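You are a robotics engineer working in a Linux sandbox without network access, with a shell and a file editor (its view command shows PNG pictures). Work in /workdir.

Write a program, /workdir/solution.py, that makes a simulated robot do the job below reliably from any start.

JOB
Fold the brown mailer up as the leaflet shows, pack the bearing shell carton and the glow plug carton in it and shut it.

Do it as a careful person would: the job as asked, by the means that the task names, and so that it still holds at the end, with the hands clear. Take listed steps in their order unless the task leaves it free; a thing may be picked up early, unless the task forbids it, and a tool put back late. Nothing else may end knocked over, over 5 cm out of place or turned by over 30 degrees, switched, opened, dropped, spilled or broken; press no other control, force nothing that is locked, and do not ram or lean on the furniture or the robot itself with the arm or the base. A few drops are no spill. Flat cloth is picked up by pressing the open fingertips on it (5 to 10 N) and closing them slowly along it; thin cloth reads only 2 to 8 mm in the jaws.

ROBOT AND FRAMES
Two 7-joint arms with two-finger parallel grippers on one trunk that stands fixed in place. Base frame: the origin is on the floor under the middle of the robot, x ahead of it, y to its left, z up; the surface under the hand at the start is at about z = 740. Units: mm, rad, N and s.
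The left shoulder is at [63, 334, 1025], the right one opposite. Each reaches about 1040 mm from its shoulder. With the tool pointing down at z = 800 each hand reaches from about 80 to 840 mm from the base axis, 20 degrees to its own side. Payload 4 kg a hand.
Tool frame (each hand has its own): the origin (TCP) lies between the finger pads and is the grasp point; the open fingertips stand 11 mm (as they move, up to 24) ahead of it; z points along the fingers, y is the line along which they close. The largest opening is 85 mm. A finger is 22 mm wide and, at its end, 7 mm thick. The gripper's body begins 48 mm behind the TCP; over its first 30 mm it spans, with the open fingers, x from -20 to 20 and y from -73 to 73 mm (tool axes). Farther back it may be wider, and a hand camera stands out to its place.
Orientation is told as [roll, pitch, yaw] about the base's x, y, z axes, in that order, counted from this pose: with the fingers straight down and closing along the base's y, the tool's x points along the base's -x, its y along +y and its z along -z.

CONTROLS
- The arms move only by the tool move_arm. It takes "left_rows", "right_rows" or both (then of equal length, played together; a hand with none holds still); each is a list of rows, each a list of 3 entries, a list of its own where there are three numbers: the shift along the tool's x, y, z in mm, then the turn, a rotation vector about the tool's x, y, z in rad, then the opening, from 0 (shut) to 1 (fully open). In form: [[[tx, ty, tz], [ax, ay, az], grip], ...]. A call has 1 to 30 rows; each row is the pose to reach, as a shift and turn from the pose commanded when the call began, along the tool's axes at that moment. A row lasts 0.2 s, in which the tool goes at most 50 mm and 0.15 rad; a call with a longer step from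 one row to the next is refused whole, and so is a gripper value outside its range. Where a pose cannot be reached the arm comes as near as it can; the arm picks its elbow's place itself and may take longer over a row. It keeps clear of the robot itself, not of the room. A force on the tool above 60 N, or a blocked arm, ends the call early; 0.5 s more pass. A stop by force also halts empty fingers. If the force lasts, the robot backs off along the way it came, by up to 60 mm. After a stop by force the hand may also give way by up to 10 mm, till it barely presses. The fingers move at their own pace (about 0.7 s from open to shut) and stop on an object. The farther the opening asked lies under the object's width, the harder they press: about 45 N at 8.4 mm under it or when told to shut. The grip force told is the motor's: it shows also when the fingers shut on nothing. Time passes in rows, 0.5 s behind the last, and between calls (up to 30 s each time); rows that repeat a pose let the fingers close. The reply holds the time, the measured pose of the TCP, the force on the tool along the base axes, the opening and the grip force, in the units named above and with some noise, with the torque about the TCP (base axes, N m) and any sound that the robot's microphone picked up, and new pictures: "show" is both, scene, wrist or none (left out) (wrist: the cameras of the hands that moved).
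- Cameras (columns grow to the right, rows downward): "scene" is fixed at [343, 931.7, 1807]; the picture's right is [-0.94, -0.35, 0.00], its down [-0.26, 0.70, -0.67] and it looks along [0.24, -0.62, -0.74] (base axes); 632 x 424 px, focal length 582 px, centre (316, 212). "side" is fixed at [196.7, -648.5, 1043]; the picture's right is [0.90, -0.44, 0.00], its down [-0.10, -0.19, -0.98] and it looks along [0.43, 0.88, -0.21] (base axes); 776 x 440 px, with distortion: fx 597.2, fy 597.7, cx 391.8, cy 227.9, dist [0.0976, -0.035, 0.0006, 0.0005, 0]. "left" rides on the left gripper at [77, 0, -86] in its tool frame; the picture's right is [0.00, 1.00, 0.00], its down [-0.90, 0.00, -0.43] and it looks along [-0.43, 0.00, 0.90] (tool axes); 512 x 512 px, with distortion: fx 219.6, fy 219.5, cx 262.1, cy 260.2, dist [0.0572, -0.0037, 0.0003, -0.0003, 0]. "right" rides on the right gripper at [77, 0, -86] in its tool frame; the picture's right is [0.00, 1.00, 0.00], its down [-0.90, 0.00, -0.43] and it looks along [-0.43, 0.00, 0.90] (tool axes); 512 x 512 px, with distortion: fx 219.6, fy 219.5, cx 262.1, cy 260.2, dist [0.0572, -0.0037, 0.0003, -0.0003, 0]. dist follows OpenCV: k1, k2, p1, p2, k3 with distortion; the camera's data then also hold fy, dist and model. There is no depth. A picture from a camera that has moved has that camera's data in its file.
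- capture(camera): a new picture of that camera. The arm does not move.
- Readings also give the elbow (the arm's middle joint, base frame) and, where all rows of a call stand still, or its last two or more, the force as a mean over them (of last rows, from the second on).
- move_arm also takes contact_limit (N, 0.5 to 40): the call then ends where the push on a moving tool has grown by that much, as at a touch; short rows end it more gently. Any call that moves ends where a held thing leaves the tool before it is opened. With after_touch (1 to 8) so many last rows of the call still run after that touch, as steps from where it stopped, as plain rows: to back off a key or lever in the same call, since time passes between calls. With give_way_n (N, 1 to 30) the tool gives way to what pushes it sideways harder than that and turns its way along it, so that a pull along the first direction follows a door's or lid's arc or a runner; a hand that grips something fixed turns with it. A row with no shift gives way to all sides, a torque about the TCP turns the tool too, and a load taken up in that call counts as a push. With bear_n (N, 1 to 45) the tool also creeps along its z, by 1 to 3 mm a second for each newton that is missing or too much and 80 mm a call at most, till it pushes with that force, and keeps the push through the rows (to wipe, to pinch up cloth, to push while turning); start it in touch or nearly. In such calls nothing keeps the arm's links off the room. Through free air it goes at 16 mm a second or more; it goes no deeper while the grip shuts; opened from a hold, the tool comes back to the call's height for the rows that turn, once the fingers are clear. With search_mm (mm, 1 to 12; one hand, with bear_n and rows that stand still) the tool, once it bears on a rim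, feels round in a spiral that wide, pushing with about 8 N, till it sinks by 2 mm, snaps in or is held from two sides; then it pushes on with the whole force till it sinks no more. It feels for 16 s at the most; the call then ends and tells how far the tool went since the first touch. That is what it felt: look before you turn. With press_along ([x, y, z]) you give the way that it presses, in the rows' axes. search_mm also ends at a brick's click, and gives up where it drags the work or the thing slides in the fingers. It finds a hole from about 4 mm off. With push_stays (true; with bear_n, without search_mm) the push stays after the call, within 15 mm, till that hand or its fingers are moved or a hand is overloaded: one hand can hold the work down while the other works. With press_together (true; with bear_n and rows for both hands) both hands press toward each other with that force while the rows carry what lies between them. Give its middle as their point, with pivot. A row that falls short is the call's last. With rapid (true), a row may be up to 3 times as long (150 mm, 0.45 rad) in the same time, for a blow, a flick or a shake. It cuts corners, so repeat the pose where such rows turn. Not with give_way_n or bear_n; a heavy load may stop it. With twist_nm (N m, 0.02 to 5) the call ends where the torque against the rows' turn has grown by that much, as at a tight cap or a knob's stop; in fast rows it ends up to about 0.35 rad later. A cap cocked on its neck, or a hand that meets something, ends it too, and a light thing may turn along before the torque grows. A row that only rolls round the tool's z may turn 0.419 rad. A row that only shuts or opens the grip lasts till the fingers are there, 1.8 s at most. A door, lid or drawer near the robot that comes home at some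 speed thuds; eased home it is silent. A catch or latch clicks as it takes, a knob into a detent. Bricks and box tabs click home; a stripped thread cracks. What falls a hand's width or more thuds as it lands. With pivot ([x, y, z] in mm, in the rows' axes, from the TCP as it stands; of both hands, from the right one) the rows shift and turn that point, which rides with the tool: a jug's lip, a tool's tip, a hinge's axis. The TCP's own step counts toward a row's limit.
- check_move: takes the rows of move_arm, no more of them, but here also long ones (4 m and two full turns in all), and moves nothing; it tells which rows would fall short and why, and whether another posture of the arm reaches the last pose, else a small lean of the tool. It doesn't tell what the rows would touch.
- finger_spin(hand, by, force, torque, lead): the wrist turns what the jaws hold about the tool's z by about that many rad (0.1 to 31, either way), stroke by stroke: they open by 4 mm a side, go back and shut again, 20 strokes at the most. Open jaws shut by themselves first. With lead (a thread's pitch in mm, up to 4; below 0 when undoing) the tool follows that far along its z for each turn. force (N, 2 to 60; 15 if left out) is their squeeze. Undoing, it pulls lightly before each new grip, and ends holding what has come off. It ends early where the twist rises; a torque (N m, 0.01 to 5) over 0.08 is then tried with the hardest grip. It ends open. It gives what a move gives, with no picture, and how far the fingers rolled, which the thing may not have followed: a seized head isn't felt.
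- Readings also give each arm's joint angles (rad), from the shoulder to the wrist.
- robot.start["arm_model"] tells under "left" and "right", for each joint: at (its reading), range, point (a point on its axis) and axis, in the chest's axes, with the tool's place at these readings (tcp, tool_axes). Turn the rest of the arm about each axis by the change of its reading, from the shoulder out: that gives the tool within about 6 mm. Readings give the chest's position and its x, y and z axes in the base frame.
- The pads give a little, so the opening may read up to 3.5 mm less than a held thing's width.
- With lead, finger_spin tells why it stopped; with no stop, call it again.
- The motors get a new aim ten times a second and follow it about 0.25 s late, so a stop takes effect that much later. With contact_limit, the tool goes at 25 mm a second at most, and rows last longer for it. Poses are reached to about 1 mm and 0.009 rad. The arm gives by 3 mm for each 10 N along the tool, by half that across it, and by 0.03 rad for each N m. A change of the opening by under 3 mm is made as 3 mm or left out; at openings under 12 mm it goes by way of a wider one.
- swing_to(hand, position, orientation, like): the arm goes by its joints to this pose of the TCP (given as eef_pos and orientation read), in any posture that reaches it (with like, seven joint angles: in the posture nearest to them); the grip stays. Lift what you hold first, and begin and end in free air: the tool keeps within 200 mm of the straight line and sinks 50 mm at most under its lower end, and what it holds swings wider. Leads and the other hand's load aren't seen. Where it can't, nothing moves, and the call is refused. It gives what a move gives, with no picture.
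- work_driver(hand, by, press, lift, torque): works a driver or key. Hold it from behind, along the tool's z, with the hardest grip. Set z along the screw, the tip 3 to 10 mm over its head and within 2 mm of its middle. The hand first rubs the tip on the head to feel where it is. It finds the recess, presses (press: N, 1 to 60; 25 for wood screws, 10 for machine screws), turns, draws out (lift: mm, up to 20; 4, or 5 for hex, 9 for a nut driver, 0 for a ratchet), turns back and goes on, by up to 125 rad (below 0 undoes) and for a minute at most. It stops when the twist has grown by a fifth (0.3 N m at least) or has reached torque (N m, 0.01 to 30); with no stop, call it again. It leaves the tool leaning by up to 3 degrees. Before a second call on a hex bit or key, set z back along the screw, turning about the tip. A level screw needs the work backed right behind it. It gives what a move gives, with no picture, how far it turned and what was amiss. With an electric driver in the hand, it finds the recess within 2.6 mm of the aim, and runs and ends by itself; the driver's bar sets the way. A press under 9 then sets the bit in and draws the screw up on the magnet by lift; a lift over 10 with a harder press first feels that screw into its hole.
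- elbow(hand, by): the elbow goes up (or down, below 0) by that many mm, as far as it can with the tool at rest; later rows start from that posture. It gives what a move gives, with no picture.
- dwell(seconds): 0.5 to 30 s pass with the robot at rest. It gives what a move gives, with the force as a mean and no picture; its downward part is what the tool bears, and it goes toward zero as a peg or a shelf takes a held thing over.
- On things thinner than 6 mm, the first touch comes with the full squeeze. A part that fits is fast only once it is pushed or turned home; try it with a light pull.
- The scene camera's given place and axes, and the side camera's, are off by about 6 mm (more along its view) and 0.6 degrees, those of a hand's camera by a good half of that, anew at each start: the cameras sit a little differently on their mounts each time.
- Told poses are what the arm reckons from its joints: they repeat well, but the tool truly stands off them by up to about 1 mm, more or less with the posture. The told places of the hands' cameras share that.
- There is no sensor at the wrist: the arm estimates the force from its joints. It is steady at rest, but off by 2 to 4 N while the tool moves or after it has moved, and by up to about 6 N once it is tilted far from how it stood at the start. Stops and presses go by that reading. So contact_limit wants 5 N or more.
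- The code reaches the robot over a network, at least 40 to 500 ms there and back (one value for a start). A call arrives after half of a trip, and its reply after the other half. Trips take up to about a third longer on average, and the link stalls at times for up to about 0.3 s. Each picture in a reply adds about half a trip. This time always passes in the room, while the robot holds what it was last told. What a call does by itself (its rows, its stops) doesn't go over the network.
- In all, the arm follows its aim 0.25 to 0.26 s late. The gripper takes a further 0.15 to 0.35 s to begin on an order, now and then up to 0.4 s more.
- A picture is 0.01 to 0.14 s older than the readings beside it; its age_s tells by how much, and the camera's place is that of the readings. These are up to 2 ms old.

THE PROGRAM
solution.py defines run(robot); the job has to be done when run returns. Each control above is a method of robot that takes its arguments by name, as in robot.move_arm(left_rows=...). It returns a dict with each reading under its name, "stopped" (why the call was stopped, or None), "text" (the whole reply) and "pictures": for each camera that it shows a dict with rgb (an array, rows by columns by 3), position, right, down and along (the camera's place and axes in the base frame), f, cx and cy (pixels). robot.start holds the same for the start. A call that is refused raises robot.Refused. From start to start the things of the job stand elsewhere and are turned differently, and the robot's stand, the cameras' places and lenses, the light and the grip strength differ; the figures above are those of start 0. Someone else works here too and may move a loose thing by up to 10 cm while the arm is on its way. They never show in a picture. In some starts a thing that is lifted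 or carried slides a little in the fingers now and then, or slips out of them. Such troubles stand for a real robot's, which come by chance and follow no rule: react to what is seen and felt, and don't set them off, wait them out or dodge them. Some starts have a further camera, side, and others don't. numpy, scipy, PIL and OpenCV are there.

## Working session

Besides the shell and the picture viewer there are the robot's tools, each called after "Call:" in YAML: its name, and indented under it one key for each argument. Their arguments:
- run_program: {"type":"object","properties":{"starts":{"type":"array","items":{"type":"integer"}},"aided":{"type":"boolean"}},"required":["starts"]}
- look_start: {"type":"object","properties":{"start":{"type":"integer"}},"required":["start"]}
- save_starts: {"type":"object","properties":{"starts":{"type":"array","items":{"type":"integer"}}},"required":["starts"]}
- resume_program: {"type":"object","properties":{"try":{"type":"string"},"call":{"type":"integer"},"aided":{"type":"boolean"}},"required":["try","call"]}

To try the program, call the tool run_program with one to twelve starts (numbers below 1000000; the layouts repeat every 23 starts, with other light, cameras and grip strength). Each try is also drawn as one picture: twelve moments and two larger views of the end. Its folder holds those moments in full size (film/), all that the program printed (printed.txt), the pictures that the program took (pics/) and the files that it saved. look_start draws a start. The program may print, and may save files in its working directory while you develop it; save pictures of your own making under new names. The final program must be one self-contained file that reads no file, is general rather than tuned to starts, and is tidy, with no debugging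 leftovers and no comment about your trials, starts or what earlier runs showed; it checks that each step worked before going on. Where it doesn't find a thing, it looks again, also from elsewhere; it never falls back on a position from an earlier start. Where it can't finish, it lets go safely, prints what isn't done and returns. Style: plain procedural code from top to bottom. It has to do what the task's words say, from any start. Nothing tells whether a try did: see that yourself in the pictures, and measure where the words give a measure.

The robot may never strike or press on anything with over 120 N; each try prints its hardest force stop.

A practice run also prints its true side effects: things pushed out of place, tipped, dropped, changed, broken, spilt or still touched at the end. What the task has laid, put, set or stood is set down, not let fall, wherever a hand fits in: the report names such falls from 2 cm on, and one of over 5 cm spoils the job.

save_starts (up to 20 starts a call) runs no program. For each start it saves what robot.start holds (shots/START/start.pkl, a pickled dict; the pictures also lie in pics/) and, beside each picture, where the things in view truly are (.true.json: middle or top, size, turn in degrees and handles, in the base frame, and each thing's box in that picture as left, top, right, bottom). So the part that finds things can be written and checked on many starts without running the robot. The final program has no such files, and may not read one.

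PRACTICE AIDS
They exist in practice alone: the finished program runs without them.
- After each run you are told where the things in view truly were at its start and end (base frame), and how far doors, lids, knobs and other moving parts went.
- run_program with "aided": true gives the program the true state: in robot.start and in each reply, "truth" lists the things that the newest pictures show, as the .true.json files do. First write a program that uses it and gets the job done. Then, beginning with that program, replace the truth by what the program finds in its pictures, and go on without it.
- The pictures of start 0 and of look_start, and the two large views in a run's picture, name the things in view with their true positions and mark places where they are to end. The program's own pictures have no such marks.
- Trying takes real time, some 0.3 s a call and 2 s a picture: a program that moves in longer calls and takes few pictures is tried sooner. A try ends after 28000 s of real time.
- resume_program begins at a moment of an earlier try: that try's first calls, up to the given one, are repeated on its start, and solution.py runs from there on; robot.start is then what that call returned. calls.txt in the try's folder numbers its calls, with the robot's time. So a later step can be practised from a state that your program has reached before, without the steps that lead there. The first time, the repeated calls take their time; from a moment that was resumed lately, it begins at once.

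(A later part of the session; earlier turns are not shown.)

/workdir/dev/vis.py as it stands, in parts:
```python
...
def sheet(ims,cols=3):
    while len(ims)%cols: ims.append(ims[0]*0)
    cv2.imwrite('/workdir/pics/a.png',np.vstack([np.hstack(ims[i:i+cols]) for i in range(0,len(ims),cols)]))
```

Call:
run_program:
  starts: [0,1,3,6,12,13,18,20]
  aided: true

```text
start 0: the program ran to its end; ended at 1434 s after 524 calls; force stops 0; side effects: none; picture: runs/043_start0/film.png
truly, at the start (base frame, mm): brown mailer middle [534.0, 149.0, 741.0], turned -102.0 degrees; bearing shell carton middle [566.0, -200.0, 750.0], turned -178.0 degrees; brown mailer inside top [538.0, 148.0, 743.0], turned -102.0 degrees; glow plug carton middle [678.0, 431.0, 751.0], turned 149.0 degrees; brown mailer left wall top middle [570.0, 320.0, 741.0], turned to 0.0 degrees (shut 90.0, open 0.0); brown mailer left inner wall middle [577.0, 356.0, 741.0], turned to 0.0 degrees (shut 90.0, open 0.0); brown mailer left front ear middle [465.0, 295.0, 741.0], turned to -0.0 degrees (shut 90.0, open 0.0); brown mailer left outer wall middle [562.0, 284.0, 741.0], turned to 0.0 degrees (shut 90.0, open 0.0); brown mailer right inner wall middle [490.0, -58.0, 741.0], turned to 0.0 degrees (shut 90.0, open 0.0); brown mailer right wall top middle [498.0, -22.0, 741.0], turned to 0.0 degrees (shut 90.0, open 0.0); brown mailer left back ear middle [655.0, 255.0, 741.0], turned to 0.0 degrees (shut 90.0, open 0.0); brown mailer right outer wall middle [505.0, 15.0, 741.0], turned to 0.0 degrees (shut 90.0, open 0.0); brown mailer front wall middle [438.0, 169.0, 741.0], turned to 0.0 degrees (shut 90.0, open 0.0); brown mailer right front ear middle [413.0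, 43.0, 741.0], turned to -0.0 degrees (shut 90.0, open 0.0); brown mailer right back ear middle [602.0, 3.0, 741.0], turned to 0.0 degrees (shut 90.0, open 0.0); brown mailer back wall middle [630.0, 129.0, 741.0], turned to -0.0 degrees (shut 90.0, open 0.0)
truly, at the end (base frame, mm): brown mailer middle [468.0, -25.0, 741.0], turned -104.0 degrees; bearing shell carton middle [470.0, -55.0, 753.0], turned -14.0 degrees; brown mailer inside top [472.0, -26.0, 743.0], turned -104.0 degrees; glow plug carton middle [487.0, 17.0, 754.0], turned -14.0 degrees; brown mailer right wall top middle [444.0, -123.0, 810.0], turned to 88.8 degrees (shut 90.0, open 0.0); brown mailer right lid wing middle [446.0, -114.0, 782.0], turned to 91.8 degrees (shut 90.0, open 0.0); brown mailer right outer wall middle [443.0, -126.0, 776.0], turned to 89.6 degrees (shut 90.0, open 0.0); brown mailer right inner wall middle [445.0, -119.0, 776.0], turned to 90.6 degrees (shut 90.0, open 0.0); brown mailer right front ear middle [409.0, -114.0, 775.0], turned to 89.6 degrees (shut 90.0, open 0.0); brown mailer right back ear middle [477.0, -131.0, 774.0], turned to 89.6 degrees (shut 90.0, open 0.0); brown mailer lid middle [469.0, -26.0, 807.0], turned to 91.0 degrees (shut 90.0, open 0.0); brown mailer left wall top middle [493.0, 72.0, 809.0], turned to 92.8 degrees (shut 90.0, open 0.0); brown mailer back wall middle [530.0, -41.0, 776.0], turned to 91.1 degrees (shut 90.0, open 0.0); brown mailer front wall middle [406.0, -10.0, 775.0], turned to 89.2 degrees (shut 90.0, open 0.0); brown mailer tuck flap middle [409.0, -10.0, 774.0], turned to 88.6 degrees (shut 90.0, open 0.0); brown mailer left front ear middle [458.0, 80.0, 775.0], turned to 89.6 degrees (shut 90.0, open 0.0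)
truly, parts that move: brown mailer left wall top turns from 90 (shut) to 0 (open) degrees: 0 at the start, 0 to 99.5 on the way, 92.8 at the end; brown mailer left inner wall turns from 90 (shut) to 0 (open) degrees: 0 at the start, 0 to 105.4 on the way, 86.6 at the end; brown mailer left front ear turns from 90 (shut) to 0 (open) degrees: -0 at the start, -12.5 to 143 on the way, 89.6 at the end; brown mailer left outer wall turns from 90 (shut) to 0 (open) degrees: 0 at the start, 0 to 90.4 on the way, 89.6 at the end; brown mailer right inner wall turns from 90 (shut) to 0 (open) degrees: 0 at the start, 0 to 119.9 on the way, 90.6 at the end; brown mailer right wall top turns from 90 (shut) to 0 (open) degrees: 0 at the start, 0 to 90.3 on the way, 88.8 at the end; brown mailer left back ear turns from 90 (shut) to 0 (open) degrees: 0 at the start, -27.8 to 147.7 on the way, 89.6 at the end; brown mailer right outer wall turns from 90 (shut) to 0 (open) degrees: 0 at the start, -0.1 to 90.4 on the way, 89.6 at the end
The mailer is folded, packed and shut.

start 1: the program ran to its end; ended at 164 s after 59 calls; force stops 0; side effects: none; picture: runs/043_start1/film.png
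truly, at the start (base frame, mm): brown mailer middle [387.0, 31.0, 741.0], turned -65.0 degrees; bearing shell carton middle [319.0, -261.0, 750.0], turned -154.0 degrees; brown mailer inside top [391.0, 32.0, 743.0], turned -65.0 degrees; glow plug carton middle [509.0, 471.0, 751.0], turned -15.0 degrees; brown mailer left lid wing middle [513.0, 221.0, 741.0], turned to 0.0 degrees (shut 90.0, open 0.0); brown mailer right inner wall middle [478.0, -161.0, 741.0], turned to 0.0 degrees (shut 90.0, open 0.0); brown mailer right wall top middle [462.0, -127.0, 741.0], turned to 0.0 degrees (shut 90.0, open 0.0); brown mailer tuck flap middle [647.0, 154.0, 741.0], turned to -0.0 degrees (shut 90.0, open 0.0); brown mailer right outer wall middle [446.0, -94.0, 741.0], turned to 0.0 degrees (shut 90.0, open 0.0); brown mailer left back ear middle [419.0, 188.0, 741.0], turned to 0.0 degrees (shut 90.0, open 0.0); brown mailer right back ear middle [530.0, -44.0, 741.0], turned to 0.0 degrees (shut 90.0, open 0.0); brown mailer lid middle [563.0, 114.0, 741.0], turned to -0.0 degrees (shut 90.0, open 0.0); brown mailer right front ear middle [355.0, -127.0, 741.0], turned to -0.0 degrees (shut 90.0, open 0.0); brown mailer right lid wing middle [614.0, 8.0, 741.0], turned to 0.0 degrees (shut 90.0, open 0.0); leaflet middle [817.0, 152.0, 873.0], turned -85.0 degrees; brown mailer back wall middle [476.0, 73.0, 741.0], turned to -0.0 degrees (shut 90.0, open 0.0)
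truly, at the end (base frame, mm): brown mailer middle [387.0, 31.0, 741.0], turned -65.0 degrees; bearing shell carton middle [318.0, -260.0, 750.0], turned -154.0 degrees; brown mailer inside top [391.0, 32.0, 743.0], turned -65.0 degrees; glow plug carton middle [509.0, 471.0, 751.0], turned -15.0 degrees; brown mailer right inner wall middle [478.0, -161.0, 741.0], turned to 0.0 degrees (shut 90.0, open 0.0); firing order chart middle [601.0, -500.0, 873.0], turned 90.0 degrees; brown mailer right front ear middle [355.0, -127.0, 741.0], turned to -0.0 degrees (shut 90.0, open 0.0); brown mailer right wall top middle [462.0, -127.0, 741.0], turned to 0.0 degrees (shut 90.0, open 0.0); brown mailer right outer wall middle [446.0, -94.0, 741.0], turned to 0.0 degrees (shut 90.0, open 0.0); brown mailer left lid wing middle [513.0, 221.0, 741.0], turned to 0.0 degrees (shut 90.0, open 0.0); brown mailer lid middle [563.0, 114.0, 741.0], turned to -0.0 degrees (shut 90.0, open 0.0); brown mailer back wall middle [476.0, 73.0, 741.0], turned to -0.0 degrees (shut 90.0, open 0.0); brown mailer left back ear middle [419.0, 188.0, 741.0], turned to 0.0 degrees (shut 90.0, open 0.0)
truly, parts that move: brown mailer left lid wing turns from 90 (shut) to 0 (open) degrees: 0 at the start, 0 to 0 on the way, 0 at the end; brown mailer right inner wall turns from 90 (shut) to 0 (open) degrees: 0 at the start, 0 to 0 on the way, 0 at the end; brown mailer right wall top turns from 90 (shut) to 0 (open) degrees: 0 at the start, 0 to 0 on the way, 0 at the end; brown mailer tuck flap turns from 90 (shut) to 0 (open) degrees: -0 at the start, -0 to -0 on the way, -0 at the end; brown mailer right outer wall turns from 90 (shut) to 0 (open) degrees: 0 at the start, 0 to 0 on the way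, 0 at the end; brown mailer left back ear turns from 90 (shut) to 0 (open) degrees: 0 at the start, 0 to 0 on the way, 0 at the end; brown mailer right back ear turns from 90 (shut) to 0 (open) degrees: 0 at the start, 0 to 0 on the way, 0 at the end; brown mailer lid turns from 90 (shut) to 0 (open) degrees: -0 at the start, -0 to -0 on the way, -0 at the end
!! set_aside bear 48
Trouble: the right hand was stopped on its way
Trouble: it found no way there; nothing moved
Not done: set the bearing shell carton aside, fold the front wall up, fold the back wall up, fold the left back ear in, fold the left front ear in, fold the right back ear in, fold the right front ear in, lock the right side wall, lock the left side wall, pack the bearing shell carton, pack the glow plug carton, bend the tuck flap, fold the right lid wing in, fold the left lid wing in, shut the lid

start 3: the program ran to its end; ended at 1368 s after 525 calls; force stops 0; side effects: none; picture: runs/043_start3/film.png
truly, at the start (base frame, mm): brown mailer middle [572.0, 106.0, 741.0], turned -60.0 degrees; bearing shell carton middle [605.0, -296.0, 750.0], turned -143.0 degrees; brown mailer inside top [575.0, 108.0, 743.0], turned -60.0 degrees; glow plug carton middle [546.0, 415.0, 751.0], turned 64.0 degrees; brown mailer left wall top middle [485.0, 258.0, 741.0], turned to 0.0 degrees (shut 90.0, open 0.0); brown mailer left inner wall middle [467.0, 290.0, 741.0], turned to 0.0 degrees (shut 90.0, open 0.0); brown mailer left outer wall middle [504.0, 226.0, 741.0], turned to 0.0 degrees (shut 90.0, open 0.0); brown mailer left front ear middle [424.0, 170.0, 741.0], turned to -0.0 degrees (shut 90.0, open 0.0); brown mailer left back ear middle [592.0, 266.0, 741.0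], turned to 0.0 degrees (shut 90.0, open 0.0); brown mailer right front ear middle [552.0, -54.0, 741.0], turned to -0.0 degrees (shut 90.0, open 0.0); brown mailer front wall middle [487.0, 58.0, 741.0], turned to 0.0 degrees (shut 90.0, open 0.0); brown mailer back wall middle [657.0, 155.0, 741.0], turned to -0.0 degrees (shut 90.0, open 0.0); brown mailer left lid wing middle [683.0, 305.0, 741.0], turned to 0.0 degrees (shut 90.0, open 0.0); brown mailer right outer wall middle [640.0, -13.0, 741.0], turned to 0.0 degrees (shut 90.0, open 0.0); brown mailer right wall top middle [659.0, -46.0, 741.0], turned to 0.0 degrees (shut 90.0, open 0.0); brown mailer right inner wall middle [677.0, -78.0, 741.0], turned to 0.0 degrees (shut 90.0, open 0.0)
truly, at the end (base frame, mm): brown mailer middle [472.0, -26.0, 741.0], turned -104.0 degrees; bearing shell carton middle [473.0, -53.0, 753.0], turned -13.0 degrees; brown mailer inside top [476.0, -27.0, 743.0], turned -104.0 degrees; glow plug carton middle [489.0, 19.0, 754.0], turned -13.0 degrees; brown mailer right wall top middle [448.0, -124.0, 810.0], turned to 86.8 degrees (shut 90.0, open 0.0); brown mailer right lid wing middle [450.0, -115.0, 782.0], turned to 91.8 degrees (shut 90.0, open 0.0); brown mailer right outer wall middle [447.0, -127.0, 776.0], turned to 89.6 degrees (shut 90.0, open 0.0); brown mailer right inner wall middle [449.0, -120.0, 776.0], turned to 92.6 degrees (shut 90.0, open 0.0); brown mailer right front ear middle [413.0, -115.0, 775.0], turned to 89.6 degrees (shut 90.0, open 0.0); brown mailer right back ear middle [481.0, -132.0, 774.0], turned to 89.6 degrees (shut 90.0, open 0.0); brown mailer lid middle [472.0, -26.0, 807.0], turned to 91.0 degrees (shut 90.0, open 0.0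); brown mailer left wall top middle [496.0, 71.0, 809.0], turned to 92.0 degrees (shut 90.0, open 0.0); brown mailer front wall middle [409.0, -11.0, 775.0], turned to 89.2 degrees (shut 90.0, open 0.0); brown mailer tuck flap middle [412.0, -12.0, 774.0], turned to 88.6 degrees (shut 90.0, open 0.0); brown mailer back wall middle [533.0, -41.0, 776.0], turned to 91.1 degrees (shut 90.0, open 0.0); brown mailer left front ear middle [461.0, 79.0, 775.0], turned to 89.6 degrees (shut 90.0, open 0.0)
truly, parts that move: brown mailer left wall top turns from 90 (shut) to 0 (open) degrees: 0 at the start, 0 to 99.7 on the way, 92 at the end; brown mailer left inner wall turns from 90 (shut) to 0 (open) degrees: 0 at the start, 0 to 107.5 on the way, 87.4 at the end; brown mailer left outer wall turns from 90 (shut) to 0 (open) degrees: 0 at the start, 0 to 90.4 on the way, 89.6 at the end; brown mailer left front ear turns from 90 (shut) to 0 (open) degrees: -0 at the start, -27.9 to 140.8 on the way, 89.6 at the end; brown mailer left back ear turns from 90 (shut) to 0 (open) degrees: 0 at the start, -27.3 to 145.8 on the way, 89.6 at the end; brown mailer right front ear turns from 90 (shut) to 0 (open) degrees: -0 at the start, -27.9 to 142.9 on the way, 89.6 at the end; brown mailer front wall turns from 90 (shut) to 0 (open) degrees: 0 at the start, 0 to 146.8 on the way, 89.2 at the end; brown mailer back wall turns from 90 (shut) to 0 (open) degrees: -0 at the start, -0.3 to 91.1 on the way, 91.1 at the end
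The mailer is folded, packed and shut.

start 6: the program ran to its end; ended at 1488 s after 569 calls; force stops 3, the hardest at 60 N; side effects: none; picture: runs/043_start6/film.png
truly, at the start (base frame, mm): brown mailer middle [501.0, 14.0, 741.0], turned -104.0 degrees; bearing shell carton middle [423.0, -357.0, 750.0], turned 4.0 degrees; brown mailer inside top [505.0, 13.0, 743.0], turned -104.0 degrees; glow plug carton middle [567.0, 432.0, 751.0], turned -157.0 degrees; brown mailer left inner wall middle [554.0, 219.0, 741.0], turned to 0.0 degrees (shut 90.0, open 0.0); brown mailer left wall top middle [545.0, 184.0, 741.0], turned to 0.0 degrees (shut 90.0, open 0.0); brown mailer left front ear middle [440.0, 163.0, 741.0], turned to -0.0 degrees (shut 90.0, open 0.0); brown mailer left outer wall middle [536.0, 147.0, 741.0], turned to 0.0 degrees (shut 90.0, open 0.0); brown mailer right wall top middle [458.0, -155.0, 741.0], turned to 0.0 degrees (shut 90.0, open 0.0); brown mailer right outer wall middle [467.0, -119.0, 741.0], turned to 0.0 degrees (shut 90.0, open 0.0); brown mailer right inner wall middle [448.0, -191.0, 741.0], turned to 0.0 degrees (shut 90.0, open 0.0); brown mailer right front ear middle [376.0, -86.0, 741.0], turned to -0.0 degrees (shut 90.0, open 0.0); brown mailer right back ear middle [563.0, -135.0, 741.0], turned to 0.0 degrees (shut 90.0, open 0.0); brown mailer left back ear middle [627.0, 115.0, 741.0], turned to 0.0 degrees (shut 90.0, open 0.0); brown mailer front wall middle [407.0, 39.0, 741.0], turned to 0.0 degrees (shut 90.0, open 0.0); brown mailer back wall middle [596.0, -10.0, 741.0], turned to -0.0 degrees (shut 90.0, open 0.0)
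truly, at the end (base frame, mm): brown mailer middle [429.0, 27.0, 741.0], turned -76.0 degrees; bearing shell carton middle [449.0, -425.0, 750.0], turned 5.0 degrees; brown mailer inside top [433.0, 28.0, 743.0], turned -76.0 degrees; glow plug carton middle [567.0, 432.0, 751.0], turned -157.0 degrees; brown mailer left lid wing middle [495.0, 164.0, 868.0], turned to -4.1 degrees (shut 90.0, open 0.0); brown mailer tuck flap middle [543.0, 55.0, 958.0], turned to -0.0 degrees (shut 90.0, open 0.0); brown mailer lid middle [521.0, 50.0, 868.0], turned to -0.2 degrees (shut 90.0, open 0.0); brown mailer right lid wing middle [550.0, -65.0, 869.0], turned to 1.0 degrees (shut 90.0, open 0.0); brown mailer left back ear middle [447.0, 144.0, 780.0], turned to 70.4 degrees (shut 90.0, open 0.0); brown mailer left front ear middle [368.0, 118.0, 776.0], turned to 82.9 degrees (shut 90.0, open 0.0); brown mailer left inner wall middle [378.0, 232.0, 744.0], turned to 1.2 degrees (shut 90.0, open 0.0); brown mailer left wall top middle [387.0, 196.0, 742.0], turned to 1.1 degrees (shut 90.0, open 0.0); brown mailer left outer wall middle [396.0, 160.0, 742.0], turned to 0.4 degrees (shut 90.0, open 0.0); brown mailer right front ear middle [417.0, -83.0, 776.0], turned to 83.2 degrees (shut 90.0, open 0.0); brown mailer back wall middle [499.0, 44.0, 775.0], turned to 76.2 degrees (shut 90.0, open 0.0); brown mailer right inner wall middle [476.0, -165.0, 773.0], turned to 1.1 degrees (shut 90.0, open 0.0)
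truly, parts that move: brown mailer left inner wall turns from 90 (shut) to 0 (open) degrees: 0 at the start, 0 to 1.6 on the way, 1.2 at the end; brown mailer left wall top turns from 90 (shut) to 0 (open) degrees: 0 at the start, 0 to 2 on the way, 1.1 at the end; brown mailer left front ear turns from 90 (shut) to 0 (open) degrees: -0 at the start, -27.5 to 143.6 on the way, 82.9 at the end; brown mailer left outer wall turns from 90 (shut) to 0 (open) degrees: 0 at the start, 0 to 6.6 on the way, 0.4 at the end; brown mailer right wall top turns from 90 (shut) to 0 (open) degrees: 0 at the start, 0 to 50.1 on the way, 49.2 at the end; brown mailer right outer wall turns from 90 (shut) to 0 (open) degrees: 0 at the start, -0.4 to 5.5 on the way, 0.1 at the end; brown mailer right inner wall turns from 90 (shut) to 0 (open) degrees: 0 at the start, 0 to 14.3 on the way, 1.1 at the end; brown mailer right front ear turns from 90 (shut) to 0 (open) degrees: -0 at the start, -27.5 to 142.9 on the way, 83.2 at the end
!! set_aside bear 49
Trouble: the right hand was stopped on its way
!! fold_ear 1 -1 198
Trouble: the right hand was stopped on its way
!! fold_ear 1 -1 229
Trouble: the right hand was stopped on its way
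!! fold_ear 1 -1 260
Trouble: the right hand was stopped on its way
!! fold_ear 1 -1 292
Trouble: the right hand was stopped on its way
Not done: lock the right side wall, lock the left side wall, pack the bearing shell carton, pack the glow plug carton, bend the tuck flap, fold the right lid wing in, fold the left lid wing in, shut the lid

start 12: the program ran to its end; ended at 1618 s after 605 calls; force stops 1, the hardest at 60 N; side effects: none; picture: runs/043_start12/film.png
truly, at the start (base frame, mm): brown mailer middle [552.0, 163.0, 741.0], turned -111.0 degrees; bearing shell carton middle [506.0, -135.0, 750.0], turned -40.0 degrees; brown mailer inside top [556.0, 162.0, 743.0], turned -111.0 degrees; glow plug carton middle [487.0, 469.0, 751.0], turned 12.0 degrees; brown mailer left front ear middle [507.0, 318.0, 741.0], turned to -0.0 degrees (shut 90.0, open 0.0); brown mailer right inner wall middle [478.0, -35.0, 741.0], turned to 0.0 degrees (shut 90.0, open 0.0); brown mailer right wall top middle [491.0, 0.0, 741.0], turned to 0.0 degrees (shut 90.0, open 0.0); brown mailer left wall top middle [614.0, 327.0, 741.0], turned to 0.0 degrees (shut 90.0, open 0.0); brown mailer left inner wall middle [627.0, 361.0, 741.0], turned to 0.0 degrees (shut 90.0, open 0.0); brown mailer left outer wall middle [601.0, 292.0, 741.0], turned to 0.0 degrees (shut 90.0, open 0.0); brown mailer right outer wall middle [504.0, 35.0, 741.0], turned to 0.0 degrees (shut 90.0, open 0.0); brown mailer right front ear middle [416.0, 77.0, 741.0], turned to -0.0 degrees (shut 90.0, open 0.0); brown mailer front wall middle [461.0, 198.0, 741.0], turned to 0.0 degrees (shut 90.0, open 0.0); brown mailer right back ear middle [598.0, 9.0, 741.0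], turned to 0.0 degrees (shut 90.0, open 0.0); brown mailer left back ear middle [688.0, 250.0, 741.0], turned to 0.0 degrees (shut 90.0, open 0.0); brown mailer right lid wing middle [694.0, -15.0, 741.0], turned to 0.0 degrees (shut 90.0, open 0.0)
truly, at the end (base frame, mm): brown mailer middle [430.0, -25.0, 741.0], turned -104.0 degrees; bearing shell carton middle [430.0, -54.0, 753.0], turned -14.0 degrees; brown mailer inside top [434.0, -26.0, 743.0], turned -104.0 degrees; glow plug carton middle [448.0, 19.0, 754.0], turned -14.0 degrees; brown mailer right wall top middle [406.0, -122.0, 810.0], turned to 90.1 degrees (shut 90.0, open 0.0); brown mailer right lid wing middle [409.0, -114.0, 782.0], turned to 91.8 degrees (shut 90.0, open 0.0); brown mailer right outer wall middle [405.0, -126.0, 776.0], turned to 89.6 degrees (shut 90.0, open 0.0); brown mailer right back ear middle [440.0, -131.0, 774.0], turned to 89.6 degrees (shut 90.0, open 0.0); brown mailer right inner wall middle [407.0, -119.0, 776.0], turned to 89.3 degrees (shut 90.0, open 0.0); brown mailer lid middle [431.0, -25.0, 807.0], turned to 91.0 degrees (shut 90.0, open 0.0); brown mailer right front ear middle [371.0, -114.0, 775.0], turned to 89.6 degrees (shut 90.0, open 0.0); brown mailer left wall top middle [455.0, 72.0, 809.0], turned to 92.3 degrees (shut 90.0, open 0.0); brown mailer back wall middle [492.0, -41.0, 776.0], turned to 91.1 degrees (shut 90.0, open 0.0); brown mailer left lid wing middle [453.0, 62.0, 782.0], turned to 94.6 degrees (shut 90.0, open 0.0); brown mailer left front ear middle [420.0, 81.0, 775.0], turned to 89.6 degrees (shut 90.0, open 0.0); brown mailer left outer wall middle [456.0, 75.0, 776.0], turned to 89.6 degrees (shut 90.0, open 0.0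)
truly, parts that move: brown mailer left front ear turns from 90 (shut) to 0 (open) degrees: -0 at the start, -27.9 to 142 on the way, 89.6 at the end; brown mailer right inner wall turns from 90 (shut) to 0 (open) degrees: 0 at the start, 0 to 119.9 on the way, 89.3 at the end; brown mailer right wall top turns from 90 (shut) to 0 (open) degrees: 0 at the start, 0 to 91.6 on the way, 90.1 at the end; brown mailer left wall top turns from 90 (shut) to 0 (open) degrees: 0 at the start, 0 to 99.7 on the way, 92.3 at the end; brown mailer left inner wall turns from 90 (shut) to 0 (open) degrees: 0 at the start, 0 to 105.6 on the way, 87 at the end; brown mailer left outer wall turns from 90 (shut) to 0 (open) degrees: 0 at the start, 0 to 90.4 on the way, 89.6 at the end; brown mailer right outer wall turns from 90 (shut) to 0 (open) degrees: 0 at the start, 0 to 90.4 on the way, 89.6 at the end; brown mailer right front ear turns from 90 (shut) to 0 (open) degrees: -0 at the start, -27.9 to 142.2 on the way, 89.6 at the end
!! fold_ear 1 -1 190
Trouble: the right hand was stopped on its way
!! fold_wing -1 443
Trouble: the right hand was stopped on its way
!! fold_wing -1 475
Trouble: the right hand was stopped on its way
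The mailer is folded, packed and shut.

start 13: the program ran to its end; ended at 1443 s after 526 calls; force stops 0; side effects: none; picture: runs/043_start13/film.png
truly, at the start (base frame, mm): brown mailer middle [579.0, -84.0, 741.0], turned -17.0 degrees; bearing shell carton middle [516.0, -343.0, 750.0], turned 107.0 degrees; brown mailer inside top [580.0, -81.0, 743.0], turned -17.0 degrees; glow plug carton middle [469.0, 231.0, 751.0], turned 174.0 degrees; brown mailer left lid wing middle [523.0, 137.0, 741.0], turned to 0.0 degrees (shut 90.0, open 0.0); brown mailer left back ear middle [484.0, 46.0, 741.0], turned to 0.0 degrees (shut 90.0, open 0.0); brown mailer lid middle [636.0, 102.0, 741.0], turned to -0.0 degrees (shut 90.0, open 0.0); brown mailer tuck flap middle [663.0, 190.0, 741.0], turned to -0.0 degrees (shut 90.0, open 0.0); brown mailer back wall middle [608.0, 10.0, 741.0], turned to -0.0 degrees (shut 90.0, open 0.0); brown mailer left outer wall middle [447.0, -44.0, 741.0], turned to -0.0 degrees (shut 90.0, open 0.0); brown mailer left wall top middle [412.0, -34.0, 741.0], turned to 0.0 degrees (shut 90.0, open 0.0); brown mailer left inner wall middle [376.0, -23.0, 741.0], turned to 0.0 degrees (shut 90.0, open 0.0); brown mailer right lid wing middle [748.0, 68.0, 741.0], turned to 0.0 degrees (shut 90.0, open 0.0); brown mailer front wall middle [551.0, -178.0, 741.0], turned to 0.0 degrees (shut 90.0, open 0.0); brown mailer left front ear middle [428.0, -140.0, 741.0], turned to -0.0 degrees (shut 90.0, open 0.0); brown mailer right back ear middle [730.0, -29.0, 741.0], turned to 0.0 degrees (shut 90.0, open 0.0)
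truly, at the end (base frame, mm): brown mailer middle [431.0, -24.0, 741.0], turned -104.0 degrees; bearing shell carton middle [426.0, -53.0, 753.0], turned 166.0 degrees; brown mailer inside top [435.0, -25.0, 743.0], turned -104.0 degrees; glow plug carton middle [445.0, 20.0, 754.0], turned -13.0 degrees; brown mailer right wall top middle [406.0, -121.0, 810.0], turned to 90.1 degrees (shut 90.0, open 0.0); brown mailer right lid wing middle [409.0, -113.0, 782.0], turned to 90.9 degrees (shut 90.0, open 0.0); brown mailer right outer wall middle [405.0, -124.0, 776.0], turned to 89.6 degrees (shut 90.0, open 0.0); brown mailer right back ear middle [440.0, -130.0, 774.0], turned to 89.6 degrees (shut 90.0, open 0.0); brown mailer right inner wall middle [407.0, -117.0, 776.0], turned to 89.3 degrees (shut 90.0, open 0.0); brown mailer lid middle [431.0, -24.0, 807.0], turned to 91.1 degrees (shut 90.0, open 0.0); brown mailer left wall top middle [455.0, 73.0, 809.0], turned to 92.5 degrees (shut 90.0, open 0.0); brown mailer right front ear middle [372.0, -112.0, 775.0], turned to 89.6 degrees (shut 90.0, open 0.0); brown mailer back wall middle [492.0, -40.0, 776.0], turned to 91.0 degrees (shut 90.0, open 0.0); brown mailer left lid wing middle [454.0, 65.0, 782.0], turned to 89.6 degrees (shut 90.0, open 0.0); brown mailer left front ear middle [421.0, 82.0, 775.0], turned to 89.6 degrees (shut 90.0, open 0.0); brown mailer left outer wall middle [456.0, 76.0, 776.0], turned to 89.6 degrees (shut 90.0, open 0.0)
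truly, parts that move: brown mailer left lid wing turns from 90 (shut) to 0 (open) degrees: 0 at the start, -20.3 to 158.7 on the way, 89.6 at the end; brown mailer left back ear turns from 90 (shut) to 0 (open) degrees: 0 at the start, -27.7 to 144.1 on the way, 89.6 at the end; brown mailer lid turns from 90 (shut) to 0 (open) degrees: -0 at the start, -28.3 to 91.1 on the way, 91.1 at the end; brown mailer tuck flap turns from 90 (shut) to 0 (open) degrees: -0 at the start, -1.1 to 106.7 on the way, 88.5 at the end; brown mailer back wall turns from 90 (shut) to 0 (open) degrees: -0 at the start, -0.1 to 147.7 on the way, 91 at the end; brown mailer left outer wall turns from 90 (shut) to 0 (open) degrees: -0 at the start, -0 to 90.4 on the way, 89.6 at the end; brown mailer left wall top turns from 90 (shut) to 0 (open) degrees: 0 at the start, 0 to 99.7 on the way, 92.5 at the end; brown mailer left inner wall turns from 90 (shut) to 0 (open) degrees: 0 at the start, 0 to 106.5 on the way, 86.9 at the end
The mailer is folded, packed and shut.

start 18: the program ran to its end; ended at 1875 s after 635 calls; force stops 0; side effects: none; picture: runs/043_start18/film.png
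truly, at the start (base frame, mm): brown mailer middle [610.0, 66.0, 741.0], turned -104.0 degrees; bearing shell carton middle [649.0, -337.0, 750.0], turned 25.0 degrees; brown mailer inside top [614.0, 65.0, 743.0], turned -104.0 degrees; glow plug carton middle [542.0, 367.0, 751.0], turned 15.0 degrees; brown mailer right inner wall middle [560.0, -139.0, 741.0], turned to 0.0 degrees (shut 90.0, open 0.0); brown mailer right wall top middle [569.0, -104.0, 741.0], turned to 0.0 degrees (shut 90.0, open 0.0); brown mailer right outer wall middle [578.0, -67.0, 741.0], turned to 0.0 degrees (shut 90.0, open 0.0); brown mailer right front ear middle [486.0, -36.0, 741.0], turned to -0.0 degrees (shut 90.0, open 0.0); brown mailer left front ear middle [547.0, 214.0, 741.0], turned to -0.0 degrees (shut 90.0, open 0.0); brown mailer right back ear middle [674.0, -82.0, 741.0], turned to 0.0 degrees (shut 90.0, open 0.0); brown mailer front wall middle [515.0, 89.0, 741.0], turned to 0.0 degrees (shut 90.0, open 0.0); brown mailer left outer wall middle [643.0, 200.0, 741.0], turned to 0.0 degrees (shut 90.0, open 0.0); brown mailer left wall top middle [652.0, 236.0, 741.0], turned to 0.0 degrees (shut 90.0, open 0.0); brown mailer left inner wall middle [660.0, 272.0, 741.0], turned to 0.0 degrees (shut 90.0, open 0.0); brown mailer right lid wing middle [772.0, -94.0, 741.0], turned to 0.0 degrees (shut 90.0, open 0.0); brown mailer back wall middle [706.0, 43.0, 741.0], turned to -0.0 degrees (shut 90.0, open 0.0)
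truly, at the end (base frame, mm): brown mailer middle [505.0, -21.0, 741.0], turned -98.0 degrees; bearing shell carton middle [506.0, -48.0, 753.0], turned -8.0 degrees; brown mailer inside top [509.0, -21.0, 743.0], turned -98.0 degrees; glow plug carton middle [516.0, 25.0, 754.0], turned -7.0 degrees; brown mailer tuck flap middle [460.0, -14.0, 901.0], turned to 61.2 degrees (shut 90.0, open 0.0); brown mailer right lid wing middle [496.0, -110.0, 843.0], turned to 95.2 degrees (shut 90.0, open 0.0); brown mailer right wall top middle [491.0, -120.0, 810.0], turned to 87.1 degrees (shut 90.0, open 0.0); brown mailer lid middle [528.0, -24.0, 858.0], turned to 37.8 degrees (shut 90.0, open 0.0); brown mailer left lid wing middle [520.0, 68.0, 843.0], turned to 93.7 degrees (shut 90.0, open 0.0); brown mailer right front ear middle [456.0, -115.0, 774.0], turned to 89.6 degrees (shut 90.0, open 0.0); brown mailer right outer wall middle [490.0, -123.0, 776.0], turned to 89.6 degrees (shut 90.0, open 0.0); brown mailer right inner wall middle [491.0, -116.0, 776.0], turned to 92.3 degrees (shut 90.0, open 0.0); brown mailer right back ear middle [525.0, -124.0, 774.0], turned to 89.6 degrees (shut 90.0, open 0.0); brown mailer left wall top middle [518.0, 79.0, 810.0], turned to 89.0 degrees (shut 90.0, open 0.0); brown mailer front wall middle [441.0, -12.0, 775.0], turned to 89.4 degrees (shut 90.0, open 0.0); brown mailer left front ear middle [483.0, 83.0, 774.0], turned to 89.6 degrees (shut 90.0, open 0.0)
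truly, parts that move: brown mailer right inner wall turns from 90 (shut) to 0 (open) degrees: 0 at the start, 0 to 120.8 on the way, 92.3 at the end; brown mailer right wall top turns from 90 (shut) to 0 (open) degrees: 0 at the start, 0 to 88.7 on the way, 87.1 at the end; brown mailer right outer wall turns from 90 (shut) to 0 (open) degrees: 0 at the start, -0.2 to 90.4 on the way, 89.6 at the end; brown mailer right front ear turns from 90 (shut) to 0 (open) degrees: -0 at the start, -20.7 to 143.8 on the way, 89.6 at the end; brown mailer left front ear turns from 90 (shut) to 0 (open) degrees: -0 at the start, -20.7 to 142.8 on the way, 89.6 at the end; brown mailer right back ear turns from 90 (shut) to 0 (open) degrees: 0 at the start, -9.3 to 144.5 on the way, 89.6 at the end; brown mailer front wall turns from 90 (shut) to 0 (open) degrees: 0 at the start, 0 to 144 on the way, 89.4 at the end; brown mailer left outer wall turns from 90 (shut) to 0 (open) degrees: 0 at the start, -0.9 to 90.4 on the way, 89.6 at the end
Not done: shut the lid

start 20: the program ran to its end; ended at 1445 s after 506 calls; force stops 0; side effects: none; picture: runs/043_start20/film.png
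truly, at the start (base frame, mm): brown mailer middle [584.0, 103.0, 741.0], turned -57.0 degrees; bearing shell carton middle [541.0, -338.0, 750.0], turned -45.0 degrees; brown mailer inside top [587.0, 105.0, 743.0], turned -57.0 degrees; glow plug carton middle [572.0, 455.0, 751.0], turned -56.0 degrees; brown mailer left inner wall middle [467.0, 280.0, 741.0], turned to 0.0 degrees (shut 90.0, open 0.0); brown mailer left wall top middle [488.0, 249.0, 741.0], turned to 0.0 degrees (shut 90.0, open 0.0); brown mailer right front ear middle [573.0, -58.0, 741.0], turned to -0.0 degrees (shut 90.0, open 0.0); brown mailer left outer wall middle [508.0, 218.0, 741.0], turned to 0.0 degrees (shut 90.0, open 0.0); brown mailer left front ear middle [432.0, 157.0, 741.0], turned to -0.0 degrees (shut 90.0, open 0.0); brown mailer left back ear middle [594.0, 263.0, 741.0], turned to 0.0 degrees (shut 90.0, open 0.0); brown mailer right inner wall middle [700.0, -74.0, 741.0], turned to 0.0 degrees (shut 90.0, open 0.0); brown mailer right wall top middle [680.0, -44.0, 741.0], turned to 0.0 degrees (shut 90.0, open 0.0); brown mailer right outer wall middle [659.0, -12.0, 741.0], turned to 0.0 degrees (shut 90.0, open 0.0); brown mailer front wall middle [502.0, 49.0, 741.0], turned to 0.0 degrees (shut 90.0, open 0.0); brown mailer left lid wing middle [682.0, 308.0, 741.0], turned to 0.0 degrees (shut 90.0, open 0.0); brown mailer back wall middle [666.0, 157.0, 741.0], turned to -0.0 degrees (shut 90.0, open 0.0)
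truly, at the end (base frame, mm): brown mailer middle [471.0, -24.0, 741.0], turned -104.0 degrees; bearing shell carton middle [469.0, -54.0, 753.0], turned -15.0 degrees; brown mailer inside top [475.0, -25.0, 743.0], turned -104.0 degrees; glow plug carton middle [488.0, 18.0, 754.0], turned 166.0 degrees; brown mailer right wall top middle [447.0, -122.0, 810.0], turned to 87.7 degrees (shut 90.0, open 0.0); brown mailer right lid wing middle [450.0, -113.0, 782.0], turned to 91.5 degrees (shut 90.0, open 0.0); brown mailer right outer wall middle [446.0, -125.0, 776.0], turned to 89.6 degrees (shut 90.0, open 0.0); brown mailer right inner wall middle [448.0, -118.0, 776.0], turned to 91.7 degrees (shut 90.0, open 0.0); brown mailer right front ear middle [413.0, -113.0, 775.0], turned to 89.6 degrees (shut 90.0, open 0.0); brown mailer right back ear middle [481.0, -130.0, 774.0], turned to 89.6 degrees (shut 90.0, open 0.0); brown mailer lid middle [472.0, -25.0, 807.0], turned to 91.2 degrees (shut 90.0, open 0.0); brown mailer left wall top middle [495.0, 73.0, 809.0], turned to 91.9 degrees (shut 90.0, open 0.0); brown mailer back wall middle [533.0, -40.0, 776.0], turned to 90.9 degrees (shut 90.0, open 0.0); brown mailer front wall middle [409.0, -9.0, 775.0], turned to 89.4 degrees (shut 90.0, open 0.0); brown mailer tuck flap middle [412.0, -10.0, 774.0], turned to 88.4 degrees (shut 90.0, open 0.0); brown mailer left front ear middle [461.0, 81.0, 775.0], turned to 89.6 degrees (shut 90.0, open 0.0)
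truly, parts that move: brown mailer left inner wall turns from 90 (shut) to 0 (open) degrees: 0 at the start, 0 to 107.5 on the way, 87.5 at the end; brown mailer left wall top turns from 90 (shut) to 0 (open) degrees: 0 at the start, 0 to 99.7 on the way, 91.9 at the end; brown mailer right front ear turns from 90 (shut) to 0 (open) degrees: -0 at the start, -27.9 to 142.3 on the way, 89.6 at the end; brown mailer left outer wall turns from 90 (shut) to 0 (open) degrees: 0 at the start, 0 to 90.4 on the way, 89.6 at the end; brown mailer left front ear turns from 90 (shut) to 0 (open) degrees: -0 at the start, -27.9 to 144.6 on the way, 89.6 at the end; brown mailer left back ear turns from 90 (shut) to 0 (open) degrees: 0 at the start, -27.8 to 146.3 on the way, 89.6 at the end; brown mailer right inner wall turns from 90 (shut) to 0 (open) degrees: 0 at the start, 0 to 120.9 on the way, 91.7 at the end; brown mailer right wall top turns from 90 (shut) to 0 (open) degrees: 0 at the start, 0 to 89.2 on the way, 87.7 at the end
The mailer is folded, packed and shut.
```

```bash
cd /workdir; ./lg 043_start1/ 40 60 q | cut -c1-230; echo; grep -A8 TROUBLE runs/043_start1/log.txt | tail -5; ./lg 043_start6 45 50 q| cut -c1-230; ./lg 043_start6 192 199 q | cut -c1-230;  ./lg 043_start12 186 191 q | cut -c1-230; ./lg 043_start12 438 444 q | cut -c1-230
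```

```text
  File "solution.py", line 1305, in set_aside
    carry(HAND[s], name, pick_up(HAND[s], name, way_on), False)
    ~~~~~^^^^^^^^^^^^^^^^^^^^^^^^^^^^^^^^^^^^^^^^^^^^^^^^^^^^^^
  File "solution.py", line 1273, in carry
    move_freely(hand, [key], step=25)

#45 right: 3, contact_limit: 8 r tip [12.7, -381.6, 13.0] F [-1.2, -2.5, 1.5] gap 80.3 q [2.22, -1.21, 1.77, 2.17, 1.37, 1.22, 2.03]
#46 right: 5 r tip [12.9, -381.9, 5.5] F [-1.0, -1.7, 0.6] gap 51.8 q [2.22, -1.21, 1.77, 2.17, 1.37, 1.22, 2.03]
#47 right: 1 r tip [12.9, -382.2, 19.8] F [-0.5, -1.3, -1.6] gap 51.8 q [2.21, -1.19, 1.73, 2.16, 1.32, 1.23, 2.06]
#48 right: 5 stopped in row 5 (right hand): the held thing left the tool; the commanded pose is now the measured one r tip [73.0, -469.9, 20.0] F [-2.0, -0.8, 2.2] gap 48.0 q [2.02, -1.24, 1.73, 1.98, 1.31, 1.3, 2.41]
#49 right: 5 r tip [73.0, -469.8, 22.9] F [-2.8, -1.7, 1.5] gap 62.1 q [2.02, -1.24, 1.73, 1.98, 1.32, 1.3, 2.41] TROUBLE set_aside bear Trouble('the right hand was stopped on its way') Traceback (most recent call last): File "sol

#192 swing_to hand: right,  rating 0.5 r tip [-80.6, -117.6, 418.7] F [-2.1, 0.3, 2.3] gap 33.9 q [2.12, -0.63, 1.24, 1.58, 0.14, 1.34, -2.11]
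#193 right: 3 r tip [-17.8, -147.5, 342.6] F [-0.4, 0.6, 2.6] gap 85.1 q [2.29, -0.77, 1.48, 1.62, 0.27, 1.21, -2.03]
#194 dwell seconds: 0.5 l tip [-65.5, 45.0, 31.7] F [2.1, 0.3, -0.6] gap 2.9 q [0.63, 0.55, -0.09, 2.15, -0.09, 0.28, -2.43] r tip [-17.8, -147.4, 342.7] F [-0.4, 0.5, 2.6] gap 85.1 q [2.29, -0.77, 1.48, 1.62, 0.27, 1.21, -2.03]
#196 right: 3 r tip [-82.9, -125.8, 428.4] F [-1.0, -1.4, 0.3] gap 85.1 q [2.12, -0.62, 1.24, 1.58, 0.13, 1.34, -2.11] FIT 19 picture_from err [0.3, 0.0, -0.1] sup [0.81, 0.0] moved 2 feR0/-12 beL83/70
#197 swing_to hand: right,  rating 0.371060372323742 r tip [-106.8, -107.9, 443.1] F [-1.4, -0.5, 2.6] gap 85.1 q [0.28, 0.06, 0.21, 1.55, -0.68, 1.65, -1.41]
#198 right: 10 stopped in row 10 (right hand): the force on the tool passed its limit at 60 N (the readings are from after the stop); the commanded po NOTE 198 stopped in row 10 (right hand): the force on the tool passed its limit

#186 dwell seconds: 0.5 l tip [-64.5, 44.8, 31.8] F [0.2, 0.8, 0.7] gap 2.7 q [0.64, 0.55, -0.06, 2.16, -0.14, 0.27, -2.38] r tip [-17.2, -146.5, 342.3] F [1.9, 0.9, -0.5] gap 85.3 q [2.29, -0.76, 1.49, 1.63, 0.27, 1.2, -2.02]
#188 right: 3 r tip [-81.2, -126.7, 428.4] F [2.0, 0.9, -1.6] gap 85.3 q [2.11, -0.62, 1.25, 1.58, 0.13, 1.34, -2.09] FIT 18 picture_from err [2.4, 1.5, -0.1] sup [0.78, 0.0] moved 4 feR0/-12 beL83/77
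#189 swing_to hand: right,  rating 0.3807865089500164 r tip [-110.3, -108.5, 442.0] F [-0.6, 0.8, 0.2] gap 85.3 q [0.32, 0.06, 0.25, 1.56, -0.69, 1.65, -1.4]
#190 right: 10 stopped in row 10 (right hand): the force on the tool passed its limit at 60 N (the readings are from after the stop); the commanded po NOTE 190 stopped in row 10 (right hand): the force on the tool passed its limit

#439 right: 3 r tip [-80.6, -128.6, 429.6] F [0.8, 1.0, -1.7] gap 85.3 q [2.12, -0.62, 1.24, 1.58, 0.14, 1.34, -2.11] FIT 39 picture_from err [1.9, 0.7, -0.0] sup [0.86, 0.0] moved 1
#441 swing_to hand: right,  rating 0.4501985207183782 r tip [-105.7, -21.0, 555.2] F [1.5, 2.7, -0.6] gap 85.3 q [2.15, -0.68, 1.19, 1.58, -0.28, 1.1, 1.06]
#442 right: 11 r tip [105.6, -198.7, 223.9] F [-0.1, 0.5, -1.1] gap 20.4 q [2.43, -1.34, 1.75, 1.24, 0.15, 1.29, 1.57]
#443 right: 8 the right forearm leant on something, up to 67 N|hardest press of base, trunk or arm so far: 65 N|stopped in row 7 (right hand): the arm NOTE 443 the right forearm leant on something, up to 67 N|hardest press of baseTraceback (most recent call last):
  File "<stdin>", line 2, in <module>
IndexError: list index out of range
```

```bash
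cd /workdir && grep -h "^#48 \|^#47 " runs/043_start1/log.txt | cut -c1-400; grep -h "^#49 " runs/043_start6/log.txt | cut -c1-400; grep -h "^#198 " runs/043_start6/log.txt | cut -c1-400; grep -h "^#443 \|^#475 " runs/043_start12/log.txt | cut -c1-400; ls runs/043_start6 runs/043_start6/pics | head -60 | tr '\n' ' '
```

```text
#47 move_arm t=141.9 {'right_rows': 1} stopped in row 1 (right hand): the held thing left the tool; the commanded pose is now the measured one
#48 move_arm t=144.0 {'right_rows': 5} 
#49 move_arm t=152.8 {'right_rows': 5} 
#198 move_arm t=560.5 {'right_rows': 10} stopped in row 10 (right hand): the force on the tool passed its limit at 60 N (the readings are from after the stop); the commanded pose is now the measured one
#443 move_arm t=1172.5 {'right_rows': 8} the right forearm leant on something, up to 67 N|hardest press of base, trunk or arm so far: 65 N|stopped in row 7 (right hand): the arm was blocked (forearm on something outside); the commanded pose is now the measured one
#475 move_arm t=1259.8 {'right_rows': 8} the right forearm leant on something, up to 69 N|hardest press of base, trunk or arm so far: 65 N|stopped in row 5 (right hand): the arm was blocked (forearm on something outside); the commanded pose is now the measured one
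runs/043_start6: calls.txt film film.png log.txt pics printed.txt shots.pkl solution.py state_0.pkl state_100.pkl state_137.pkl state_158.pkl state_173.pkl state_213.pkl state_244.pkl state_275.pkl state_307.pkl state_336.pkl state_38.pkl state_393.pkl state_450.pkl state_507.pkl state_64.pkl  runs/043_start6/pics: 000_left.json 000_left.png 000_right.json 000_right.png 000_scene.json 000_scene.png 000_side.json 000_side.png 005_left.json 005_left.png 011_right.json 011_right.png 027_left.json 027_left.png 033_left.json 033_left.png 040_right.json 040_right.png 046_right.json 046_right.png 049_scene.json 049_scene.png 055_right.json 055_right.png 063_scene.json 063_scene.png 072_right.json 072_right.png 078_right.json 078_right.png 095_left.json 095_left.png 119_right.json 119_right.png 
```

```bash
cd /workdir && sed -i 's|runs/{sys.argv\[1\]}\*/log.txt|runs/{sys.argv[1]}/log.txt|' lg && cat > dev/pics.py <<'P'
import sys,glob,cv2,numpy as np
# pics.py run/name ... : montage of saved pictures (prefix match)
ims=[]
for a in sys.argv[1:]:
    r,n=a.split('/'); f=sorted(glob.glob(f'/workdir/runs/{r}/pics/{n}*.png'))[0]; im=cv2.imread(f)
    im=im[:424] if im.shape[0]>440 else im; im=cv2.copyMakeBorder(im[:424,:632],0,0,0,max(0,632-im.shape[1]),0); cv2.putText(im,a,(4,16),0,.55,(255,255,255),1); ims.append(im)
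while len(ims)%2: ims.append(ims[0]*0)
cv2.imwrite('/workdir/pics/a.png',np.vstack([np.hstack(ims[i:i+2]) for i in range(0,len(ims),2)]))
P
ls runs/043_start6/pics | grep scene.png | tr '\n' ' '; echo; ls runs/043_start12/pics | grep scene.png | tr '\n' ' '; ./lg 043_start1 47 60 q | cut -c1-200; python dev/pics.py 043_start6/198_scene 043_start12/443_scene
```

```text
000_scene.png 049_scene.png 063_scene.png 121_scene.png 164_scene.png 187_scene.png 203_scene.png 231_scene.png 264_scene.png 296_scene.png 329_scene.png 374_scene.png 434_scene.png 493_scene.png 552_scene.png 611_scene.png 
000_scene.png 050_scene.png 073_scene.png 115_scene.png 159_scene.png 182_scene.png 198_scene.png 226_scene.png 272_scene.png 288_scene.png 328_scene.png 384_scene.png 426_scene.png 453_scene.png 486_scene.png 490_scene.png 523_scene.png 569_scene.png 610_scene.png 655_scene.png 
#47 right: 1 stopped in row 1 (right hand): the held thing left the tool; the commanded pose is now the measured one r tip [-191.1, -233.5, 20.9] F [0.3, 0.4, -0.5] gap 48.1 q [2.56, -0.84, 1.99, 2.47
#48 right: 5 r tip [-191.1, -233.5, 23.8] F [0.4, 0.2, -0.5] gap 61.9 q [2.56, -0.84, 1.99, 2.47, -1.83, -0.78, -1.15] TROUBLE set_aside bear Trouble('the right hand was stopped on its way') Traceback
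#50 right: 5 r tip [-191.1, -233.5, 23.8] F [0.6, 0.3, -0.5] gap 61.9 q [2.56, -0.84, 1.99, 2.47, -1.83, -0.78, -1.15]
#51 right: 3 r tip [-190.9, -233.5, 93.6] F [-0.3, -0.9, 1.4] gap 61.9 q [2.37, -0.7, 1.7, 2.39, -2.19, -0.91, -0.88]
#52 right: 6 r tip [-190.8, -233.8, 224.0] F [0.3, -0.3, -0.7] gap 61.9 q [2.06, -0.61, 1.22, 2.13, -2.55, -1.3, -0.63]
#53 right: 5 r tip [-131.3, -304.0, 362.3] F [0.7, -1.2, 0.3] gap 61.9 q [2.12, -0.61, 1.25, 1.58, -2.56, -1.74, -0.35]
#54 swing_to hand: left,  rating 0.32821716502949805 l tip [151.6, 53.6, 429.3] F [2.5, 1.9, -0.8] gap 85.1 q [2.16, -0.68, 1.19, 1.58, -2.56, -1.18, 0.27]
#55 left: 6 l tip [-16.8, 148.7, 342.2] F [0.7, 0.0, 0.5] gap 85.1 q [1.66, -0.72, 0.61, 2.2, -2.61, -0.96, -0.07]
#56 dwell seconds: 0.5 l tip [-17.1, 148.3, 342.4] F [-0.4, -0.1, -0.3] gap 85.1 q [1.66, -0.72, 0.61, 2.2, -2.62, -0.97, -0.07] r tip [-131.3, -303.7, 362.5] F [0.9, -0.1, 0.4] gap 61.9 q [2.12, -0.6
#58 left: 6 l tip [153.1, 56.3, 428.7] F [-0.6, 1.7, 0.5] gap 85.1 q [2.15, -0.67, 1.2, 1.58, -2.57, -1.18, 0.28] FIT 7 picture_from err [-0.2, -0.8, 0.5] sup [0.96, 0.0] moved 1Traceback (most recent call last):
  File "/workdir/dev/pics.py", line 5, in <module>
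    r,n=a.split('/'); f=sorted(glob.glob(f'/workdir/runs/{r}/pics/{n}*.png'))[0]; im=cv2.imread(f)
                        ~~~~~~~~~~~~~~~~~~~~~~~~~~~~~~~~~~~~~~~~~~~~~~~~~~~~~^^^
IndexError: list index out of range
```

View /workdir/pics/a.png

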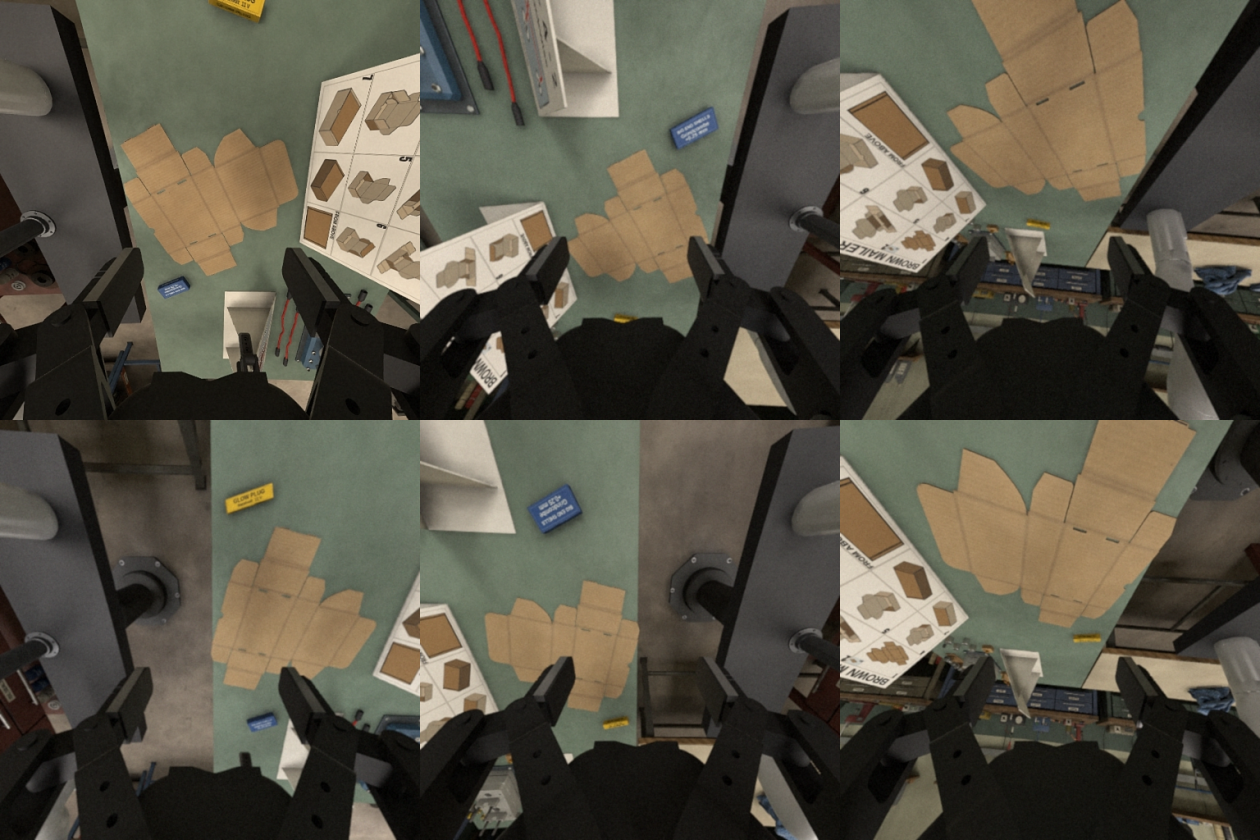

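```bash
cd /workdir && python dev/pics.py 043_start6/203_scene 043_start12/453_scene 043_start18/000_side 043_start12/000_side; ./lg 043_start1 59 62 q | cut -c1-200; tail -3 runs/043_start1/calls.txt | cut -c1-300
```

```text
56 158.9 s dwell
57 159.1 s capture
58 162.0 s move_arm
```

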